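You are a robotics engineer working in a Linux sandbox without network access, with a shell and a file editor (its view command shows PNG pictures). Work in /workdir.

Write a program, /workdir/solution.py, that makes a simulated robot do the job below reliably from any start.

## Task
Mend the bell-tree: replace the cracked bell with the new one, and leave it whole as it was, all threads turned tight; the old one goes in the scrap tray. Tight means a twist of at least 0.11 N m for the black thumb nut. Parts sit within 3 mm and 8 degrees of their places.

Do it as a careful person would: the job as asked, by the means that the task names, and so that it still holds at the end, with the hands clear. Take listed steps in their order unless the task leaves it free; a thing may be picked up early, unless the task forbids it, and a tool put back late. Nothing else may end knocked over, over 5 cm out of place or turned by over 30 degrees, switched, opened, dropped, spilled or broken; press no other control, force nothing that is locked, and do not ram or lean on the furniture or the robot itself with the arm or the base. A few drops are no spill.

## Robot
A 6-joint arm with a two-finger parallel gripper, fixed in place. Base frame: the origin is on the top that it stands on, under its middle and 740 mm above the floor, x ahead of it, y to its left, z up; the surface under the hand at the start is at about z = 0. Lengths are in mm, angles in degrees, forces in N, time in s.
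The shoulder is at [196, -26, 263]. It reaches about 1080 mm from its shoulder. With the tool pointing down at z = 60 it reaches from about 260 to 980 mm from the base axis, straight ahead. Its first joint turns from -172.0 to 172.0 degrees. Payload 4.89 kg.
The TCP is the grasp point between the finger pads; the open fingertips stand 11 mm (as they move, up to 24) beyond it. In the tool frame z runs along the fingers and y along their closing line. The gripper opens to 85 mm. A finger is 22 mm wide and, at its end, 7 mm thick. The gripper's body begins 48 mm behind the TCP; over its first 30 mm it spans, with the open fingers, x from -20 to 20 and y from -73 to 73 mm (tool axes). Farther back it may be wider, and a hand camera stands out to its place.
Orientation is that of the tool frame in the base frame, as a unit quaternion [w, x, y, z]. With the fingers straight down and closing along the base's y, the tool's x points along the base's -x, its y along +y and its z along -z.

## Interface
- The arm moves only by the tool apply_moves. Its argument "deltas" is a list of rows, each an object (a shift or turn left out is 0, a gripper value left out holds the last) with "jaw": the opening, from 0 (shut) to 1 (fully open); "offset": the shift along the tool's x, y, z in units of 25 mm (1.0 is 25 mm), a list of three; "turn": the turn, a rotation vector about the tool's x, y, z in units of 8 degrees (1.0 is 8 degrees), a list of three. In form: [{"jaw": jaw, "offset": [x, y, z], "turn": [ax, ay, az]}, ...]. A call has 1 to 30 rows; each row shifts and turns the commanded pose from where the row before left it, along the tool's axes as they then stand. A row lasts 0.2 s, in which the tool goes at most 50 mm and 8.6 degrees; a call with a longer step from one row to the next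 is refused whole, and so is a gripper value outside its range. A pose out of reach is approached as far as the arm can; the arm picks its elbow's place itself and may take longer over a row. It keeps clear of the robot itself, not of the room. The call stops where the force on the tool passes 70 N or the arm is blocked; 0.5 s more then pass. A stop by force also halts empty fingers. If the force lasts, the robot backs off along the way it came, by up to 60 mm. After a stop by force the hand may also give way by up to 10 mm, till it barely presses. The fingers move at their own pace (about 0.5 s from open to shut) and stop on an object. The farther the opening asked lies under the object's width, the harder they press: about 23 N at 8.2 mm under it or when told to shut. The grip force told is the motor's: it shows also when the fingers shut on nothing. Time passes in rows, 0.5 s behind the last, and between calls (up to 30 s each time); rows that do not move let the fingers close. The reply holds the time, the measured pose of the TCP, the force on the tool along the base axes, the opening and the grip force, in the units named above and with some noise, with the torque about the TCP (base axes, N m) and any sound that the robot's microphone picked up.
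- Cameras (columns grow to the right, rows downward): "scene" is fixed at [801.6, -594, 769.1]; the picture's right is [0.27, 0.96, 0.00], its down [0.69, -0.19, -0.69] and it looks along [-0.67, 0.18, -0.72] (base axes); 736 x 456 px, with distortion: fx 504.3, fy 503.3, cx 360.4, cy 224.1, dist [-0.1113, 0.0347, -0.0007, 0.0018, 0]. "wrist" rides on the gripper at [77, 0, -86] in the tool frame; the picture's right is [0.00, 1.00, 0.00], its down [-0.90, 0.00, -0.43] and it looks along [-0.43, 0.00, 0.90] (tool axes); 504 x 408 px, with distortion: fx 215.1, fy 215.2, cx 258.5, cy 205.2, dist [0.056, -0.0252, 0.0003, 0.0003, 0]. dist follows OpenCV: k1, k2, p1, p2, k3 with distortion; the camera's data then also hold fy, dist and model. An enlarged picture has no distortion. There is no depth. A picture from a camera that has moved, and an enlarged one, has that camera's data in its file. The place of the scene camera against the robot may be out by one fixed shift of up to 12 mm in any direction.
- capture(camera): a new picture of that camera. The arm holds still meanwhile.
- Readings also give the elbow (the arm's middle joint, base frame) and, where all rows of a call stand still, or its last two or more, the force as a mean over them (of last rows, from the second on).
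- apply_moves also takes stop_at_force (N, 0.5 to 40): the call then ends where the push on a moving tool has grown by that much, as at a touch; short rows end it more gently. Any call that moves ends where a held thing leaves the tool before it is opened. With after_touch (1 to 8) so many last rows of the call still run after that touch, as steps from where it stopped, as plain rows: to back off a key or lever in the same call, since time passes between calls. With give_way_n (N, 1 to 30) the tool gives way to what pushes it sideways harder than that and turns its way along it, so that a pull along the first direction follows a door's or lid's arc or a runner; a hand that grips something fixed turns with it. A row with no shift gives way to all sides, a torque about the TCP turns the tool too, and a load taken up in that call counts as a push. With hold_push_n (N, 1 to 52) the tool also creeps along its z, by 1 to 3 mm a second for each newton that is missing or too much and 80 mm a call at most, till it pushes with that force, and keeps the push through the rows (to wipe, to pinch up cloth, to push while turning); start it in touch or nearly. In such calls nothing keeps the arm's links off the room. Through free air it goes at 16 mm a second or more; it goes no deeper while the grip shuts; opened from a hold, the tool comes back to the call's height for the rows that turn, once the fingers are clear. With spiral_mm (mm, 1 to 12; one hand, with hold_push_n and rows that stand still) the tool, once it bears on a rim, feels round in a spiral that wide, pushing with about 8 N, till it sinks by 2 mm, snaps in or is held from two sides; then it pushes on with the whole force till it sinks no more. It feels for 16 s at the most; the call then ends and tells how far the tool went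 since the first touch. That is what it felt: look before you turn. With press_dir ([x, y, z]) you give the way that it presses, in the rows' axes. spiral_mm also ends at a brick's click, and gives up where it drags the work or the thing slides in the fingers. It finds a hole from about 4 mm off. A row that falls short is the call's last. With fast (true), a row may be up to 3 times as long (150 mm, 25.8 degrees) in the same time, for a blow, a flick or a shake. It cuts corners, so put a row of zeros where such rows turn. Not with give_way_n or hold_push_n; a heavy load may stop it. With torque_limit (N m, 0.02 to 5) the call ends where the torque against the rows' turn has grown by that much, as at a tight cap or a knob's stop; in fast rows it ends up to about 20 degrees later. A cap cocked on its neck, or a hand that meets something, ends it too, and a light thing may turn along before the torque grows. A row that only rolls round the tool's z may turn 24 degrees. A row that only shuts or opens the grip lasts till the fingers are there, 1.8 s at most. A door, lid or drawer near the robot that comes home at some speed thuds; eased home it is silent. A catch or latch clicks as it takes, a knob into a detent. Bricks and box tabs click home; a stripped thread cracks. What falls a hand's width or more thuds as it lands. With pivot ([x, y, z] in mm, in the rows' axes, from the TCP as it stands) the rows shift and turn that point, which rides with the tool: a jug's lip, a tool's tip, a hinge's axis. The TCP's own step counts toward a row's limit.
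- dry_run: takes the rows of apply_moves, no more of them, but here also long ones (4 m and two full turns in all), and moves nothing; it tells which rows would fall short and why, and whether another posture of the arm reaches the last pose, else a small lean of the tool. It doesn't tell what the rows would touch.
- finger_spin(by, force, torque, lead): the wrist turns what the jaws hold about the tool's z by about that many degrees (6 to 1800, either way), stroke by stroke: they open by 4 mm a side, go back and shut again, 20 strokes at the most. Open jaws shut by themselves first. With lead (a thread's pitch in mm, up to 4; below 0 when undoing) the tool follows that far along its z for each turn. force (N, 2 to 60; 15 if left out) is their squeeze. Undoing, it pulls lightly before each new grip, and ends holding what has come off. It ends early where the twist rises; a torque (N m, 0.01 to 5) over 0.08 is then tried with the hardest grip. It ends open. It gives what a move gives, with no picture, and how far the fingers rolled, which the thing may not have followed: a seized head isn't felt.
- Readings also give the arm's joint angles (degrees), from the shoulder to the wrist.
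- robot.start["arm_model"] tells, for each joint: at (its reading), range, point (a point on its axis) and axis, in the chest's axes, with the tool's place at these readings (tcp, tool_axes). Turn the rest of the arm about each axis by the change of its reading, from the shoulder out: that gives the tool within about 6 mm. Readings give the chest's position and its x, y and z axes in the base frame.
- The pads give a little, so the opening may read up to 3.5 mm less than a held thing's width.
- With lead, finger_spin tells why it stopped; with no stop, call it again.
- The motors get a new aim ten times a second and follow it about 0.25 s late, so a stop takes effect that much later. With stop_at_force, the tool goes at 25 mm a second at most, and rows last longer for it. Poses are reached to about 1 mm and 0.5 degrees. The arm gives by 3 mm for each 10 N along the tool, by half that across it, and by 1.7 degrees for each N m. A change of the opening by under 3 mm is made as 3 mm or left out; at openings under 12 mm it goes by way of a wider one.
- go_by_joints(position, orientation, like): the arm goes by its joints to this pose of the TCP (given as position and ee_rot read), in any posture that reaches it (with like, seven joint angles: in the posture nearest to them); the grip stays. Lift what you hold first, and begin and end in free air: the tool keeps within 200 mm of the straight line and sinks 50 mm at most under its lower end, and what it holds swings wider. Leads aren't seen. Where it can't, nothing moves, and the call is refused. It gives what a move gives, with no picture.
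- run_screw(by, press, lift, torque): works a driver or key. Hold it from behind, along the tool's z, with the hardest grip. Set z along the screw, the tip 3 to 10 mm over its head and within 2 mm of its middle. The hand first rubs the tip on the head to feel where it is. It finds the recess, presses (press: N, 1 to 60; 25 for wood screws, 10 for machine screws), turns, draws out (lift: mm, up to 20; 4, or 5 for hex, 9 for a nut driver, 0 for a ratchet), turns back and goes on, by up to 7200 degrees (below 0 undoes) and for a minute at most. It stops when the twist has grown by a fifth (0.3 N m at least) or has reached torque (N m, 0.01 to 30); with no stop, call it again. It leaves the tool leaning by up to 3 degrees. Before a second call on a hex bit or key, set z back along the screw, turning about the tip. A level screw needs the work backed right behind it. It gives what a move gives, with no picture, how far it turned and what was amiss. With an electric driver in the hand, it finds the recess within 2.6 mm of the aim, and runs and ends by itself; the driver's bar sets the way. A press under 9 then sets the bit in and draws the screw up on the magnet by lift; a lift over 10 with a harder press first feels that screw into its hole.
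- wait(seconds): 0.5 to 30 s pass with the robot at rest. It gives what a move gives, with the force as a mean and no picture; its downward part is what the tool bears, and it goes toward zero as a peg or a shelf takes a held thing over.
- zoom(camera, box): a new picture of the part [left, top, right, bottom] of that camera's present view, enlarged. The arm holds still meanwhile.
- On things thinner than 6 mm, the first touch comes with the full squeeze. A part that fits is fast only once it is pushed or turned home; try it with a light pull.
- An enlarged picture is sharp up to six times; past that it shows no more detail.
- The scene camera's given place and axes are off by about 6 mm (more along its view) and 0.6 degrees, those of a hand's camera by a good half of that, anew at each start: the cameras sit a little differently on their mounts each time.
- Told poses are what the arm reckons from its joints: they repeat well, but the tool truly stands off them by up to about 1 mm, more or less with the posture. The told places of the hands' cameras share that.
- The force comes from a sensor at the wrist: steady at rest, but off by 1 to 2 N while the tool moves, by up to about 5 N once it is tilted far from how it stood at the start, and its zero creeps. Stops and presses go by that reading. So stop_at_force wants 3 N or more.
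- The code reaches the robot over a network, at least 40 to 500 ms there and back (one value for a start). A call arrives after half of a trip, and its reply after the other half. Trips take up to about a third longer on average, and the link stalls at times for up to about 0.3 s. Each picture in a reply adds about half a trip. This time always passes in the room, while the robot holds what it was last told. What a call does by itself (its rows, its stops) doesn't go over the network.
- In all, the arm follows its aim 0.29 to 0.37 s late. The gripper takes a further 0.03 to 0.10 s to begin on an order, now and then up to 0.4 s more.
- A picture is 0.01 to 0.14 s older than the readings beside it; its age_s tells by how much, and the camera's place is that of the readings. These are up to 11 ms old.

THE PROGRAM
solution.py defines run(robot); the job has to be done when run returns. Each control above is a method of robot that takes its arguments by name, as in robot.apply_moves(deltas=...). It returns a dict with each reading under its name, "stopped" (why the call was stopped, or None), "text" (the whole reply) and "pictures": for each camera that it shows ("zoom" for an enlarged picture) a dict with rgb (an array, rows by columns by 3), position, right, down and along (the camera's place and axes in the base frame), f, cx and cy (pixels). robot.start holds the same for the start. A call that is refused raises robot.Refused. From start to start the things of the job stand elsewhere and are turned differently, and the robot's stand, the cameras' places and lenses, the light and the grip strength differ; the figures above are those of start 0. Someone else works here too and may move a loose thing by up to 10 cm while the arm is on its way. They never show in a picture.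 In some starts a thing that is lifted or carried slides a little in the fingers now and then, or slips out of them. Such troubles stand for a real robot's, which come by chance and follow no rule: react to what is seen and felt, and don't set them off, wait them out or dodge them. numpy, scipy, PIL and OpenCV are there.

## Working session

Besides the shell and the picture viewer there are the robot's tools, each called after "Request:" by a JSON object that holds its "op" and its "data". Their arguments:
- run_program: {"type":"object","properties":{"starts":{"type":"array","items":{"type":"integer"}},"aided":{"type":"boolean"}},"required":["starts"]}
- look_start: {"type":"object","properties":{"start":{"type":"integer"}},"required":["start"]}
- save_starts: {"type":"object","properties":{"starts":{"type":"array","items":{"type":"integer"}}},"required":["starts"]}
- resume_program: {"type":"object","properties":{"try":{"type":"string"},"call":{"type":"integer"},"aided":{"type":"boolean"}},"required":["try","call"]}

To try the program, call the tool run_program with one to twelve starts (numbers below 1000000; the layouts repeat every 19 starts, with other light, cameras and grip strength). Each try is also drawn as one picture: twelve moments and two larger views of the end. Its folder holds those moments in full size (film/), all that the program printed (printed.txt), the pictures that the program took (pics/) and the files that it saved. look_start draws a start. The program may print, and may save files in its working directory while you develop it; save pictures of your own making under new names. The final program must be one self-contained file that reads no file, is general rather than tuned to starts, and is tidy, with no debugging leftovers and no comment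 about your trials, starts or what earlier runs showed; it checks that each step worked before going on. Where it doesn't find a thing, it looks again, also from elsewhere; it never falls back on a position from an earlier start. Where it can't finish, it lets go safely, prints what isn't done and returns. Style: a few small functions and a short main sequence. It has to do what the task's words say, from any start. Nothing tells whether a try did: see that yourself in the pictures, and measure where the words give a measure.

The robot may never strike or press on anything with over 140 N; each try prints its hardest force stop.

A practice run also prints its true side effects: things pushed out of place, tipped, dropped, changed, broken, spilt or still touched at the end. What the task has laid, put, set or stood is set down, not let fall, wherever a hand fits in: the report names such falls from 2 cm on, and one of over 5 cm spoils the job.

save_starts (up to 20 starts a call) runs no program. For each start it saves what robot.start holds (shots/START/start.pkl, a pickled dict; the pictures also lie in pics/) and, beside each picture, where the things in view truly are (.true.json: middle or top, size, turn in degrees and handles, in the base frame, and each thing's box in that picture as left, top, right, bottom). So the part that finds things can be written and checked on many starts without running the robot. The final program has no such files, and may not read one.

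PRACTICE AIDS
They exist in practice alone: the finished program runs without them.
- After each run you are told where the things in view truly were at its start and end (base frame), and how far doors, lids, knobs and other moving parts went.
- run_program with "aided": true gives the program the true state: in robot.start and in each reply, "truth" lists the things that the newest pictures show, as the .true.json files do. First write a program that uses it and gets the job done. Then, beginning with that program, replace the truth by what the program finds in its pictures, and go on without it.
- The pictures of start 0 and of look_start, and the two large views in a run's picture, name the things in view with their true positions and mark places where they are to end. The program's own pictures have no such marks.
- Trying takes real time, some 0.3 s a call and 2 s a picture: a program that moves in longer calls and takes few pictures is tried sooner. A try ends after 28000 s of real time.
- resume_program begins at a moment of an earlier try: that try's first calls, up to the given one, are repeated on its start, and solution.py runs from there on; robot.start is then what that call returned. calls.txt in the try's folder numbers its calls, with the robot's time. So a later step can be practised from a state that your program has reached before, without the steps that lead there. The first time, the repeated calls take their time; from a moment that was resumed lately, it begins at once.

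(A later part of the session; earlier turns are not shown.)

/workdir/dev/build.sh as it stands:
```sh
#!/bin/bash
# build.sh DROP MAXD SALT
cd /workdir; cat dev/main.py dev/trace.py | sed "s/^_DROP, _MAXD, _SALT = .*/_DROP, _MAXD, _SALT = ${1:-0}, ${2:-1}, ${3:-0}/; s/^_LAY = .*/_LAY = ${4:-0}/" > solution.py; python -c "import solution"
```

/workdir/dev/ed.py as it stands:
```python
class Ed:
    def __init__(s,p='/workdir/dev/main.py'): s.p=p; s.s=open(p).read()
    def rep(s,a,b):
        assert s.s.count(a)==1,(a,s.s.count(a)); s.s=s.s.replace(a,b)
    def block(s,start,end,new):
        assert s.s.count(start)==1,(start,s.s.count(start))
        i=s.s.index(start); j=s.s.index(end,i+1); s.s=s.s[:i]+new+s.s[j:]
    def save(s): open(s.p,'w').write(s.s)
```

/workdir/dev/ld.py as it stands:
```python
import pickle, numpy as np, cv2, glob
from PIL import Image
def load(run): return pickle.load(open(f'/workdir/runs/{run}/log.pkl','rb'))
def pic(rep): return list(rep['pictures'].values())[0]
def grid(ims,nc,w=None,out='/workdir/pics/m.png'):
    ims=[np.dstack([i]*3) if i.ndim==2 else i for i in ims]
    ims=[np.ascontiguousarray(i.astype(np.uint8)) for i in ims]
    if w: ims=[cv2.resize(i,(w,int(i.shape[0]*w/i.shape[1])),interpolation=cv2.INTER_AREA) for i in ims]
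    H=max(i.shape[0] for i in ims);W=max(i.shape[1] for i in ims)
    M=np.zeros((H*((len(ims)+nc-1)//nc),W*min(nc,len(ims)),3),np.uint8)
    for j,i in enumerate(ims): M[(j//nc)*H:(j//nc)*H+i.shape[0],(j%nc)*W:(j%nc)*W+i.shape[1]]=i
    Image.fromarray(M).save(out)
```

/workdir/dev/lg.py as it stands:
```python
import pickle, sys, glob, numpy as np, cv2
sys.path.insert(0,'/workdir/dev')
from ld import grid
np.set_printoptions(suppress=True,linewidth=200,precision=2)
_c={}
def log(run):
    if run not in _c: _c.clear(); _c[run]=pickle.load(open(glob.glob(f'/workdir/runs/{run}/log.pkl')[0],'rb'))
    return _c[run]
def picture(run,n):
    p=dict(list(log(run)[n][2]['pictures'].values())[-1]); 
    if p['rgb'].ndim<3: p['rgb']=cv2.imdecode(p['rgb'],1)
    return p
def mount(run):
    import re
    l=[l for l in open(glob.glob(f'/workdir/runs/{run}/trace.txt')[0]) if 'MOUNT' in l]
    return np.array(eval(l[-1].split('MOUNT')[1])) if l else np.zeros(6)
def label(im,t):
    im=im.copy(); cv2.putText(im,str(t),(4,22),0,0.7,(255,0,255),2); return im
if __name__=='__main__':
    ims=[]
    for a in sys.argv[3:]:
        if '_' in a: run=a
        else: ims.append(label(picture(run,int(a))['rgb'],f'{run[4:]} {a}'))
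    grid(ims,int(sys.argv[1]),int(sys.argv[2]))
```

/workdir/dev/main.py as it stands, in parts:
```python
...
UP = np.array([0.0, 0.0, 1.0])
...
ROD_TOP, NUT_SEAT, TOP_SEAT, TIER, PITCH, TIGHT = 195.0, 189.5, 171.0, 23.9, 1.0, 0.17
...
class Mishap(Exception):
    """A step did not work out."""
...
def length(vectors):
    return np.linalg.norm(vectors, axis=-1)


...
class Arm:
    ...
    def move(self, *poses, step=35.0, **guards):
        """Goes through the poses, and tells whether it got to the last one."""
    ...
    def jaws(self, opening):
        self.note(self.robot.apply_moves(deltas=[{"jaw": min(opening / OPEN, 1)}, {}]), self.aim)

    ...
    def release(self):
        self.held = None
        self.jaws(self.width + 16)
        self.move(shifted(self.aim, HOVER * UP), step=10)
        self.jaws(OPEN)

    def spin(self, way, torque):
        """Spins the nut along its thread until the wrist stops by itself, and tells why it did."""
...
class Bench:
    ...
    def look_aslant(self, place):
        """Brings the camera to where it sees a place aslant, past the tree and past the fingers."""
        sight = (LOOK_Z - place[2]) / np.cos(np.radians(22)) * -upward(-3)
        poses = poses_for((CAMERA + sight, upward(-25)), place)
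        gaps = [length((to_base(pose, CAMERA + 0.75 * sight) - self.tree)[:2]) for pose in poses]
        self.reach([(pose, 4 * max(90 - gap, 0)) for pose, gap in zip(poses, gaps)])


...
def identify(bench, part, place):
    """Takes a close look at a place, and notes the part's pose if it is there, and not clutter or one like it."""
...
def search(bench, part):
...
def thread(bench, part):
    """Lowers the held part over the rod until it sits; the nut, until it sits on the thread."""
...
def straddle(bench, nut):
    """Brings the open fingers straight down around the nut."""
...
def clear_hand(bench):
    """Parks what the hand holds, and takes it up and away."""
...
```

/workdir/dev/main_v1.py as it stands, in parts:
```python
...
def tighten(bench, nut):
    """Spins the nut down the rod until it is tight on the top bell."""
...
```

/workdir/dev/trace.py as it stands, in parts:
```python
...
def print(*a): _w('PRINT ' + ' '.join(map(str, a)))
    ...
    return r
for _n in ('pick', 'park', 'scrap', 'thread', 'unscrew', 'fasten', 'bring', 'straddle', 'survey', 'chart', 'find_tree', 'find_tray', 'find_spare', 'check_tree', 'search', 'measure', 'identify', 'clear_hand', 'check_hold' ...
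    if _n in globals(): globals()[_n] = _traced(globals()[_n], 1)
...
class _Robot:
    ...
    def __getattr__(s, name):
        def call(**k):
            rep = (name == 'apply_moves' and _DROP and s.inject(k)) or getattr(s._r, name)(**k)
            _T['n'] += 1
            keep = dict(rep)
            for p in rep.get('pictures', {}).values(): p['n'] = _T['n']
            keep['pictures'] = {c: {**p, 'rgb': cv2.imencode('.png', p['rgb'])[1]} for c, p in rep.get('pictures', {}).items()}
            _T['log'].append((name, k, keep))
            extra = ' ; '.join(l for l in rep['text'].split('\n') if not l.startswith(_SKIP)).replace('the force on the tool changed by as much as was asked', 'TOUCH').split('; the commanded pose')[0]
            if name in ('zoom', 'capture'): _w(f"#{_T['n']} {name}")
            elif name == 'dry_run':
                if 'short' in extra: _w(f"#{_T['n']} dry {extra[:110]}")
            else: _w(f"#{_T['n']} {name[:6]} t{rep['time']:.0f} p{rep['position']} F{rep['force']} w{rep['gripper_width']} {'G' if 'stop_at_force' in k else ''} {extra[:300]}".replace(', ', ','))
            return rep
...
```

Request:
{"op": "resume_program", "data": {"try": "017_start22", "call": 75}}

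```text
start 22: the program ran to its end; ended at 107 s after 27 calls; force stops 0; side effects: bells nut is still touched; picture: runs/023_start22/film.png
truly, at the start (base frame, mm): bell tree stand middle [329.0, -450.0, 97.0], turned 130.0 degrees; brass bell middle [329.0, -450.0, 52.0], turned 130.0 degrees; brass bell middle [329.0, -450.0, 75.0], turned 130.0 degrees; brass bell middle [329.0, -450.0, 99.0], turned 130.0 degrees; new bell middle [43.0, -346.0, 23.0], turned -14.0 degrees; brass bell middle [329.0, -450.0, 147.0], turned 130.0 degrees; brass bell middle [329.0, -450.0, 171.0], turned 130.0 degrees; black thumb nut middle [329.0, -450.0, 190.0], turned 130.0 degrees; cracked bell middle [329.0, -450.0, 123.0], turned 130.0 degrees; scrap tray top [389.0, -626.0, 4.0], turned 127.0 degrees; felted board middle [110.0, -343.0, 6.0], turned 135.0 degrees
truly, at the end (base frame, mm): bell tree stand middle [329.0, -450.0, 97.0], turned 130.0 degrees; brass bell middle [329.0, -450.0, 52.0], turned 130.0 degrees; brass bell middle [329.0, -450.0, 75.0], turned 130.0 degrees; brass bell middle [329.0, -450.0, 99.0], turned 130.0 degrees; new bell middle [43.0, -346.0, 23.0], turned -14.0 degrees; brass bell middle [329.0, -450.0, 147.0], turned 131.0 degrees; brass bell middle [329.0, -450.0, 171.0], turned 131.0 degrees; black thumb nut middle [329.0, -450.0, 190.0], turned 162.0 degrees; cracked bell middle [329.0, -450.0, 123.0], turned 131.0 degrees; scrap tray top [389.0, -626.0, 4.0], turned 127.0 degrees; scrap tray middle [389.0, -626.0, 13.0], turned 127.0 degrees; felted board middle [110.0, -343.0, 6.0], turned 135.0 degrees
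zero [0.01, -0.08, 0.0]
1 [(0.3, 0.01), (0.7, 0.03), (0.7, 0.02)]
-1 [(-0.3, -0.01), (-1.7, -0.01), (-3.2, -0.02), (-4.8, -0.02), (-6.2, -0.03), (-7.7, -0.01), (-9.3, -0.02), (-10.7, -0.03), (-12.3, -0.01), (-13.9, -0.01), (-15.3, -0.01), (-16.9, -0.02), (-18.4, -0.03), (-19.9, -0.03), (-21.3, -0.02), (-22.8, -0.01), (-24.3, -0.02), (-25.8, -0.01), (-27.4, -0.01), (-28.9, -0.02), (-30.5, -0.02), (-32.0, -0.03)]
```

```bash
cd /workdir; for d in $(ls runs | tail -2); do echo $d; cat runs/$d/printed.txt; done
```

```text
022_start22
zero [-0.05, -0.05, -0.01]
1 [(-9.6, -0.03), (-9.3, 0.05), (-9.2, 0.03)]
-1 [(-10.1, -0.05), (-11.9, -0.06), (-13.4, -0.03), (-14.8, -0.07), (-16.3, -0.07), (-17.8, -0.04), (-19.3, -0.05), (-20.8, -0.05), (-22.3, -0.06), (-23.8, -0.04), (-25.3, -0.06), (-26.8, -0.06), (-28.3, -0.04), (-29.7, -0.03), (-31.2, -0.05), (-32.7, -0.04), (-34.1, -0.04), (-35.8, -0.05), (-37.3, -0.05), (-38.7, 0.0), (-40.2, -0.01), (-41.8, -0.04)]
023_start22
zero [0.01, -0.08, 0.0]
1 [(0.3, 0.01), (0.7, 0.03), (0.7, 0.02)]
-1 [(-0.3, -0.01), (-1.7, -0.01), (-3.2, -0.02), (-4.8, -0.02), (-6.2, -0.03), (-7.7, -0.01), (-9.3, -0.02), (-10.7, -0.03), (-12.3, -0.01), (-13.9, -0.01), (-15.3, -0.01), (-16.9, -0.02), (-18.4, -0.03), (-19.9, -0.03), (-21.3, -0.02), (-22.8, -0.01), (-24.3, -0.02), (-25.8, -0.01), (-27.4, -0.01), (-28.9, -0.02), (-30.5, -0.02), (-32.0, -0.03)]
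```

```bash
cd /workdir; cat > solution.py <<'E'
def run(robot):
    r=robot.wait(seconds=1); print('zero',r['ft_torque'],r['force'])
    print(robot.start['text'][:900])
    r=robot.apply_moves(deltas=[{'jaw':0},{},{}]); print(r['ft_torque'],r['force'],r['grasp_force'])
    for way,n in ((1,30),(-1,30),(1,30)):
        out=[]
        for i in range(n):
            r=robot.apply_moves(deltas=[{'turn':[0,0,way*1.5/8]},{},{}]); out.append(f"{r['joint angles'][-1]:.0f}:{r['ft_torque'][2]*100:.0f}")
            if abs(r['ft_torque'][2])>0.3: break
        print(way,' '.join(out),r['force'])
E
```

```text
(no output)
```

Request:
{"op": "resume_program", "data": {"try": "017_start22", "call": 335}}

```text
start 22: the program ran to its end; ended at 920 s after 92 calls; force stops 0; side effects: bells nut is still touched; picture: runs/024_start22/film.png
truly, at the start (base frame, mm): bell tree stand middle [329.0, -450.0, 97.0], turned 130.0 degrees; brass bell middle [329.0, -450.0, 52.0], turned 130.0 degrees; brass bell middle [329.0, -450.0, 75.0], turned 130.0 degrees; brass bell middle [329.0, -450.0, 99.0], turned 130.0 degrees; new bell middle [43.0, -346.0, 23.0], turned -14.0 degrees; brass bell middle [329.0, -450.0, 147.0], turned 130.0 degrees; brass bell middle [329.0, -450.0, 171.0], turned 130.0 degrees; black thumb nut middle [329.0, -450.0, 190.0], turned 130.0 degrees; cracked bell middle [329.0, -450.0, 123.0], turned 130.0 degrees; scrap tray top [389.0, -626.0, 4.0], turned 127.0 degrees; felted board middle [110.0, -343.0, 6.0], turned 135.0 degrees
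truly, at the end (base frame, mm): bell tree stand middle [329.0, -450.0, 97.0], turned 130.0 degrees; brass bell middle [328.0, -450.0, 51.0], turned 130.0 degrees; brass bell middle [328.0, -450.0, 75.0], turned 129.0 degrees; brass bell middle [328.0, -450.0, 99.0], turned 129.0 degrees; new bell middle [328.0, -451.0, 123.0], turned -18.0 degrees; brass bell middle [328.0, -450.0, 147.0], turned 128.0 degrees; brass bell middle [329.0, -450.0, 171.0], turned 143.0 degrees; black thumb nut middle [329.0, -450.0, 189.0], turned 97.0 degrees; cracked bell middle [390.0, -627.0, 15.0], turned 55.0 degrees; scrap tray top [389.0, -626.0, 4.0], turned 127.0 degrees; scrap tray middle [389.0, -626.0, 13.0], turned 127.0 degrees; felted board middle [110.0, -343.0, 6.0], turned 135.0 degrees
zero [-0.05, -0.05, -0.01] [-0.3, 0.4, -0.5]
time: 793.5
position: [329.3, -449.7, 208.2]
ee_rot: [-0.004, 0.525, 0.851, -0.019]
force: [-0.1, 0.6, -0.5]
mean force: [-0.13, 0.36, -0.42]
ft_torque: [-0.09, -0.02, 0.0]
gripper_width: 41.9
grasp_force: 0.0
joint angles: [-73.0, 11.9, 0.0, 114.2, 127.1, 92.0, -9.6]
elbow: [92.0, -82.1, 679.1]
chest position: [-0.0, 0.0, 262.9]
chest axes: [[1.0, 0.0, 0.0], [0.0, 1.0, 0.0], [0.0, 0.0, 1.0]]
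fingers rolled: 36.0
strokes: 2
stopped: the twist at the wrist rose to the torque asked for
[-0.04, -0.1, -0.04] [-0.4, 0.6, 0.2] 34.4
1 -8:8 -7:7 -5:8 -4:9 -3:9 -1:9 0:9 2:11 4:9 5:12 6:10 8:11 9:9 11:12 12:13 14:15 15:18 17:11 18:15 20:16 21:15 23:14 24:16 26:17 27:17 29:17 30:22 32:18 33:17 35:22 [-0.4, 0.0, -0.3]
-1 34:-14 33:-13 31:-11 30:-13 28:-10 26:-8 25:-10 23:-12 22:-9 20:-10 19:-9 18:-11 16:-14 14:-9 13:-6 11:-13 10:-8 8:-12 7:-6 6:-6 4:-9 2:-8 1:-6 -1:-7 -2:-8 -4:-6 -5:-6 -7:-6 -8:-3 -10:-5 [-0.9, 0.4, -0.4]
1 -8:11 -7:8 -6:9 -4:10 -3:10 -1:9 0:9 2:-3 3:9 5:12 6:16 8:14 9:11 11:13 12:14 14:13 15:12 17:13 18:14 20:16 21:17 23:18 24:18 26:15 27:22 29:17 30:17 32:19 33:18 35:19 [-0.3, 0.0, -0.2]
```

Request:
{"op": "resume_program", "data": {"try": "017_start22", "call": 75}}

```text
start 22: the program ran to its end; ended at 196 s after 92 calls; force stops 0; side effects: bells nut is still touched; picture: runs/025_start22/film.png
truly, at the start (base frame, mm): bell tree stand middle [329.0, -450.0, 97.0], turned 130.0 degrees; brass bell middle [329.0, -450.0, 52.0], turned 130.0 degrees; brass bell middle [329.0, -450.0, 75.0], turned 130.0 degrees; brass bell middle [329.0, -450.0, 99.0], turned 130.0 degrees; new bell middle [43.0, -346.0, 23.0], turned -14.0 degrees; brass bell middle [329.0, -450.0, 147.0], turned 130.0 degrees; brass bell middle [329.0, -450.0, 171.0], turned 130.0 degrees; black thumb nut middle [329.0, -450.0, 190.0], turned 130.0 degrees; cracked bell middle [329.0, -450.0, 123.0], turned 130.0 degrees; scrap tray top [389.0, -626.0, 4.0], turned 127.0 degrees; felted board middle [110.0, -343.0, 6.0], turned 135.0 degrees
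truly, at the end (base frame, mm): bell tree stand middle [329.0, -450.0, 97.0], turned 130.0 degrees; brass bell middle [329.0, -450.0, 52.0], turned 130.0 degrees; brass bell middle [329.0, -450.0, 75.0], turned 130.0 degrees; brass bell middle [329.0, -450.0, 99.0], turned 129.0 degrees; new bell middle [43.0, -346.0, 23.0], turned -14.0 degrees; brass bell middle [329.0, -450.0, 147.0], turned 129.0 degrees; brass bell middle [329.0, -450.0, 171.0], turned 128.0 degrees; black thumb nut middle [329.0, -450.0, 190.0], turned 85.0 degrees; cracked bell middle [329.0, -450.0, 123.0], turned 129.0 degrees; scrap tray top [389.0, -626.0, 4.0], turned 127.0 degrees; scrap tray middle [389.0, -626.0, 13.0], turned 127.0 degrees; felted board middle [110.0, -343.0, 6.0], turned 135.0 degrees
zero [0.01, -0.08, 0.0] [-0.5, -0.1, 0.2]
time: 69.3
position: [329.0, -449.3, 209.0]
ee_rot: [-0.001, 0.603, 0.798, 0.0]
force: [-0.2, -0.2, 0.0]
ft_torque: [0.02, -0.03, 0.0]
gripper_width: 42.9
grasp_force: 0.1
joint angles: [-73.9, 11.9, 0.0, 113.5, 125.3, 90.1, 0.3]
elbow: [90.8, -82.0, 679.0]
joints allow a turn about the tool's z of: [170.0, -170.0]
chest position: [-0.0, 0.0, 262.9]
chest axes: [[1.0, 0.0, 0.0], [0.0, 1.0, 0.0], [0.0, 0.0, 1.0]]
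[0.0, -0.1, 0.0] [1.0, 0.3, 0.4] 35.2
1 2:3 3:1 5:3 6:4 8:3 9:5 11:7 12:4 14:5 15:5 17:4 18:5 20:4 21:5 22:4 24:5 26:4 27:6 28:5 30:6 31:6 33:6 35:6 36:5 37:7 39:7 40:6 42:8 44:9 45:8 [0.1, 0.0, -0.3]
-1 44:-3 42:-7 41:-4 40:-3 38:-5 36:-2 35:-3 34:-3 32:-2 31:-2 29:-3 28:-3 26:-1 25:-3 23:-3 21:-5 20:-4 18:-3 17:-3 16:-2 14:-3 12:-4 11:-2 10:-2 8:-3 6:-3 5:-3 4:-4 2:-4 1:-3 [-0.2, 0.0, 0.1]
1 2:3 3:3 5:5 6:4 8:3 9:2 11:3 12:4 14:4 15:4 17:6 18:5 20:4 21:6 23:5 24:5 26:4 27:6 29:6 30:6 32:5 33:6 34:6 36:8 38:7 39:6 40:7 42:8 44:8 45:8 [3.9, -1.4, -0.3]
```

```bash
cd /workdir; for d in $(ls runs | tail -2); do echo $d; grep -c . runs/$d/printed.txt; done
```

```text
024_start22
20
025_start22
17
```

```bash
cd /workdir; cat > solution.py <<'E'
import numpy as np
def run(robot):
    tq=lambda r: round(r['ft_torque'][2]*100)
    print('open',[tq(robot.wait(seconds=0.5)) for i in range(8)],'3s',[tq(robot.wait(seconds=3)) for i in range(6)])
    r=robot.apply_moves(deltas=[{'jaw':0},{},{}])
    for lim in (0.05,0.08,0.11,0.14,0.17):
        r=robot.apply_moves(deltas=[{'turn':[0,0,1/8]}]*30,torque_limit=lim)
        print(lim,r['joint angles'][-1],tq(r),bool(r['stopped']),[tq(robot.wait(seconds=0.5)) for i in range(6)])
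    print(r['text'][-200:])
    out=[]
    for i in range(30):
        r=robot.apply_moves(deltas=[{'turn':[0,0,2.5/8]}]*2); out.append(f"{r['joint angles'][-1]:.0f}:{tq(r)},{tq(robot.wait(seconds=2))}"+(' SOUND '+r['text'][-80:] if 'sound' in r['text'] or 'crack' in r['text'] else ''))
    print(' '.join(out))
E
```

```text
(no output)
```

Request:
{"op": "resume_program", "data": {"try": "017_start22", "call": 335}}

```text
start 22: the program ran to its end; ended at 983 s after 110 calls; force stops 0; side effects: bells nut is still touched; picture: runs/026_start22/film.png
truly, at the start (base frame, mm): bell tree stand middle [329.0, -450.0, 97.0], turned 130.0 degrees; brass bell middle [329.0, -450.0, 52.0], turned 130.0 degrees; brass bell middle [329.0, -450.0, 75.0], turned 130.0 degrees; brass bell middle [329.0, -450.0, 99.0], turned 130.0 degrees; new bell middle [43.0, -346.0, 23.0], turned -14.0 degrees; brass bell middle [329.0, -450.0, 147.0], turned 130.0 degrees; brass bell middle [329.0, -450.0, 171.0], turned 130.0 degrees; black thumb nut middle [329.0, -450.0, 190.0], turned 130.0 degrees; cracked bell middle [329.0, -450.0, 123.0], turned 130.0 degrees; scrap tray top [389.0, -626.0, 4.0], turned 127.0 degrees; felted board middle [110.0, -343.0, 6.0], turned 135.0 degrees
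truly, at the end (base frame, mm): bell tree stand middle [328.0, -450.0, 97.0], turned 128.0 degrees; brass bell middle [328.0, -450.0, 51.0], turned 128.0 degrees; brass bell middle [328.0, -450.0, 75.0], turned 127.0 degrees; brass bell middle [328.0, -450.0, 99.0], turned 127.0 degrees; new bell middle [327.0, -450.0, 123.0], turned -21.0 degrees; brass bell middle [327.0, -449.0, 147.0], turned 125.0 degrees; brass bell middle [328.0, -450.0, 171.0], turned 140.0 degrees; black thumb nut middle [328.0, -450.0, 189.0], turned 31.0 degrees; cracked bell middle [390.0, -627.0, 15.0], turned 55.0 degrees; scrap tray top [389.0, -626.0, 4.0], turned 127.0 degrees; scrap tray middle [389.0, -626.0, 13.0], turned 127.0 degrees; felted board middle [110.0, -343.0, 6.0], turned 135.0 degrees
open [0, -1, 0, 0, -1, 0, 0, -1] 3s [0, 0, 0, 0, -1, 0]
0.05 -9.5 -14 True [2, 3, 3, 2, 3, 6]
0.08 -9.2 -13 True [-3, -1, 3, 5, 0, 2]
0.11 -8.9 -10 True [-6, -3, 0, 2, 0, -1]
0.14 -8.6 -11 True [-3, -1, -3, -1, -1, -1]
0.17 -7.9 -11 True [-3, -3, -4, -1, -2, -2]
.0]
chest position: [-0.0, 0.0, 262.9]
chest axes: [[1.0, 0.0, 0.0], [0.0, 1.0, 0.0], [0.0, 0.0, 1.0]]
stopped in row 3: the torque grew by the amount asked; the commanded pose is now the measured one
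-4:16,6 2:13,6 6:17,6 11:21,7 17:20,4 21:21,5 26:26,8 31:20,9 36:25,8 41:28,8 46:30,14 51:30,10 56:30,11 62:21,12 66:42,11 71:37,10 76:29,10 82:22,10 86:27,10 91:39,12 96:36,13 101:42,5 106:46,14 111:47,14 116:37,17 121:45,16 126:56,41 131:49,6 136:40,30 141:27,19
```

```bash
cd /workdir/dev; python - <<'E'
from lg import *
o={}
for d in sorted(glob.glob('/workdir/runs/021*')+glob.glob('/workdir/runs/01[4567]*')):
    run=d.split('/')[-1]; L=log(run)
    g=[r['grasp_force'] for n,k,r in L if n=='apply_moves' and 26<r['gripper_width']<30 and r['grasp_force']>5]
    if g: o[run]=round(float(np.median(g)))
print(sorted(o.items(),key=lambda x:x[1])[:8], max(o.values()))
E
```

```text
[('021_start52', 20), ('017_start28', 22), ('014_start0', 23), ('015_start16', 23), ('017_start19', 23), ('017_start26', 23), ('016_start4', 24), ('017_start20', 24)] 45
```

```bash
cd /workdir; grep -n "finger_spin" runs/017_start28/calls.txt | tail -1; cat > solution.py <<'E'
import numpy as np
def run(robot):
    tq=lambda r: round(r['ft_torque'][2]*100)
    r=robot.apply_moves(deltas=[{'jaw':0},{},{}]); print(r['grasp_force'],r['joint angles'][-1])
    out=[]
    for i in range(16):
        r=robot.apply_moves(deltas=[{'turn':[0,0,0.3]}]*4,torque_limit=0.35); out.append(f"{r['joint angles'][-1]:.0f}:{tq(r)}"+('S' if r['stopped'] else '')+(' SOUND '+r['text'][-80:] if 'sound' in r['text'] or 'crack' in r['text'] else ''))
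    print(' '.join(out))
    for t in (0.2,0.25,0.3,0.4):
        r=robot.finger_spin(by=90,lead=1,torque=t); print(t,r['text'][-110:].replace('\n',';'))
E
```

```text
316:316 774.8 s finger_spin
```

Request:
{"op": "resume_program", "data": {"try": "017_start28", "call": 316}}

```text
start 28: the program ran to its end; ended at 876 s after 21 calls; force stops 0; side effects: bells nut is still touched; picture: runs/027_start28/film.png
truly, at the start (base frame, mm): bell tree stand middle [577.0, -248.0, 97.0], turned -179.0 degrees; brass bell middle [577.0, -248.0, 52.0], turned -179.0 degrees; brass bell middle [577.0, -248.0, 75.0], turned -179.0 degrees; brass bell middle [577.0, -248.0, 99.0], turned -179.0 degrees; new bell middle [373.0, -267.0, 19.0], turned -169.0 degrees; brass bell middle [577.0, -248.0, 147.0], turned -179.0 degrees; brass bell middle [577.0, -248.0, 171.0], turned -179.0 degrees; black thumb nut middle [577.0, -248.0, 190.0], turned -179.0 degrees; cracked bell middle [577.0, -248.0, 123.0], turned -179.0 degrees; scrap tray top [730.0, -215.0, 4.0], turned 180.0 degrees; felted board middle [306.0, -207.0, 6.0], turned -175.0 degrees
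truly, at the end (base frame, mm): bell tree stand middle [581.0, -252.0, 97.0], turned 166.0 degrees; brass bell middle [581.0, -253.0, 51.0], turned 166.0 degrees; brass bell middle [581.0, -253.0, 75.0], turned 166.0 degrees; brass bell middle [581.0, -253.0, 99.0], turned 166.0 degrees; new bell middle [581.0, -253.0, 123.0], turned 132.0 degrees; brass bell middle [581.0, -253.0, 147.0], turned -180.0 degrees; brass bell middle [581.0, -252.0, 171.0], turned 179.0 degrees; black thumb nut middle [581.0, -252.0, 189.0], turned 123.0 degrees; cracked bell middle [733.0, -216.0, 15.0], turned -139.0 degrees; scrap tray top [730.0, -215.0, 4.0], turned 180.0 degrees; scrap tray middle [730.0, -215.0, 13.0], turned 180.0 degrees; felted board middle [306.0, -207.0, 6.0], turned -175.0 degrees; bell tree leaflet middle [233.0, -444.0, 133.0], turned -178.0 degrees
22.0 103.0
112:26 121:26 131:31 141:28 150:19 160:10 169:29 175:15 175:3 175:-1 175:4 175:6 175:13 175:11 175:14 175:5
0.2  [0.0, 1.0, 0.0], [0.0, 0.0, 1.0]];fingers rolled: 3.0;strokes: 3;stopped: the arm has no room for the strokes
0.25 , [0.0, 0.0, 1.0]];fingers rolled: 8.0;strokes: 3;stopped: the twist at the wrist rose to the torque asked for
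0.3  [0.0, 0.0, 1.0]];fingers rolled: 47.0;strokes: 2;stopped: the twist at the wrist rose to the torque asked for
0.4  [0.0, 1.0, 0.0], [0.0, 0.0, 1.0]];fingers rolled: 0.0;strokes: 0;stopped: the jaws are shut, and hold nothing
```

```bash
cd /workdir/dev && cat > p.py <<'E'
from ed import Ed
e=Ed()
e.rep('23.9, 1.0, 0.17','23.9, 1.0, 0.11')
e.rep('''        self.width = reply["gripper_width"]
''','''        self.width, self.twist = reply["gripper_width"], reply["ft_torque"][2]
''')
e.block('def fasten(bench, nut):','def clear_hand','''def tighten(bench, nut):
    """Turns the seated nut on in short steps, until the twist that this takes is well over what is asked."""
    arm = bench.arm
    straddle(bench, nut)
    idle = arm.twist
    arm.jaws(0)
    for margin in (2.4, 2.4, 1.3, 1.3, 1.3, 1.3):
        arm.move(*[arm.aim - [0, 0, 0, turn, 0, 0] for turn in (2.4, 4.8, 7.2)])
        if arm.twist - idle > margin * TIGHT:
            return arm.release()
    raise Mishap("the nut did not get tight")


def fasten(bench, nut):
    """Sets the held nut on the rod, spins it down onto the top bell and tightens it."""
    thread(bench, nut)
    straddle(bench, nut)
    outcome, seat = bench.arm.spin(1, 1.5 * TIGHT), bench.tree + nut.seat * UP
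    bench.arm.release()
    bench.look_aslant(seat)
    if not identify(bench, nut, seat) or length(nut.middle - seat) > 3:
        raise Mishap(f"the nut did not run down to its place: {outcome}")
    tighten(bench, nut)


''')
e.rep('''        with suppress(Mishap, robot.Refused):
            clear_hand(bench)
''','''    with suppress(Mishap, robot.Refused):
        clear_hand(bench)
''')
e.save()
E
python p.py; sed -i "s/'straddle', 'survey'/'straddle', 'tighten', 'survey'/; s/w{rep\['gripper_width'\]} /w{rep['gripper_width']} T{rep['ft_torque'][2]} /" trace.py; grep -h "IDENT True nut" ../runs/01[67]*/trace.txt ../runs/021*/trace.txt | awk '$7+0>180{print $7}' | tr '\n' ' '; python - <<'E'
from lg import *
for run in ('017_start28','017_start24','016_start4','021_start52','021_start51'):
    print(run,[(round(r['joint angles'][-1]),round(r['position'][2],1),re.search(r'rolled: (\S+)',r['text'])[1]) for n,k,r in log(run) if n=='finger_spin' for re in [__import__('re')]])
E
```

```text
189.91] 189.93] 190.20] 190.05] 191.11] 190.04] 190.03] 189.78] 189.83] 190.19] 189.66] 190.13] 190.28] 189.76] 189.31] 189.91] 190.31] 190.53] 190.34] 189.68] 190.30] 196.12] 190.28] 189.56] 017_start28 [(1, 212.7, '-720.0'), (1, 214.1, '-720.0'), (1, 216.3, '-720.0'), (-149, 221.9, '-150.0'), (0, 213.7, '720.0'), (0, 210.5, '720.0'), (1, 208.1, '720.0'), (103, 208.0, '81.0')]
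017_start24 [(0, 211.6, '-720.0'), (0, 213.7, '-720.0'), (0, 215.5, '-720.0'), (-150, 221.2, '-150.0'), (0, 214.6, '720.0'), (0, 212.2, '720.0'), (0, 208.6, '720.0'), (55, 208.8, '103.0')]
016_start4 [(1, 211.9, '-720.0'), (1, 214.0, '-720.0'), (1, 216.1, '-720.0'), (-149, 221.8, '-150.0'), (0, 214.0, '720.0'), (0, 212.2, '720.0'), (0, 209.9, '720.0'), (104, 209.6, '80.0')]
021_start52 [(0, 213.0, '-720.0'), (0, 215.1, '-720.0'), (-1, 216.5, '-720.0'), (-150, 222.6, '-150.0'), (0, 212.8, '720.0'), (0, 209.7, '720.0'), (0, 206.4, '720.0'), (14, 205.8, '59.0')]
021_start51 [(1, 212.2, '-720.0'), (1, 214.3, '-720.0'), (2, 220.9, '-720.0'), (0, 214.4, '720.0'), (-1, 211.2, '720.0'), (95, 208.2, '633.0'), (-85, 209.5, '-720.0'), (-84, 211.3, '-720.0'), (-84, 218.7, '-720.0'), (-1, 213.8, '720.0'), (-1, 211.1, '720.0'), (-2, 209.0, '720.0'), (5, 208.4, '46.0')]
```

```bash
cd /workdir && dev/build.sh 0
```

```text
(no output)
```

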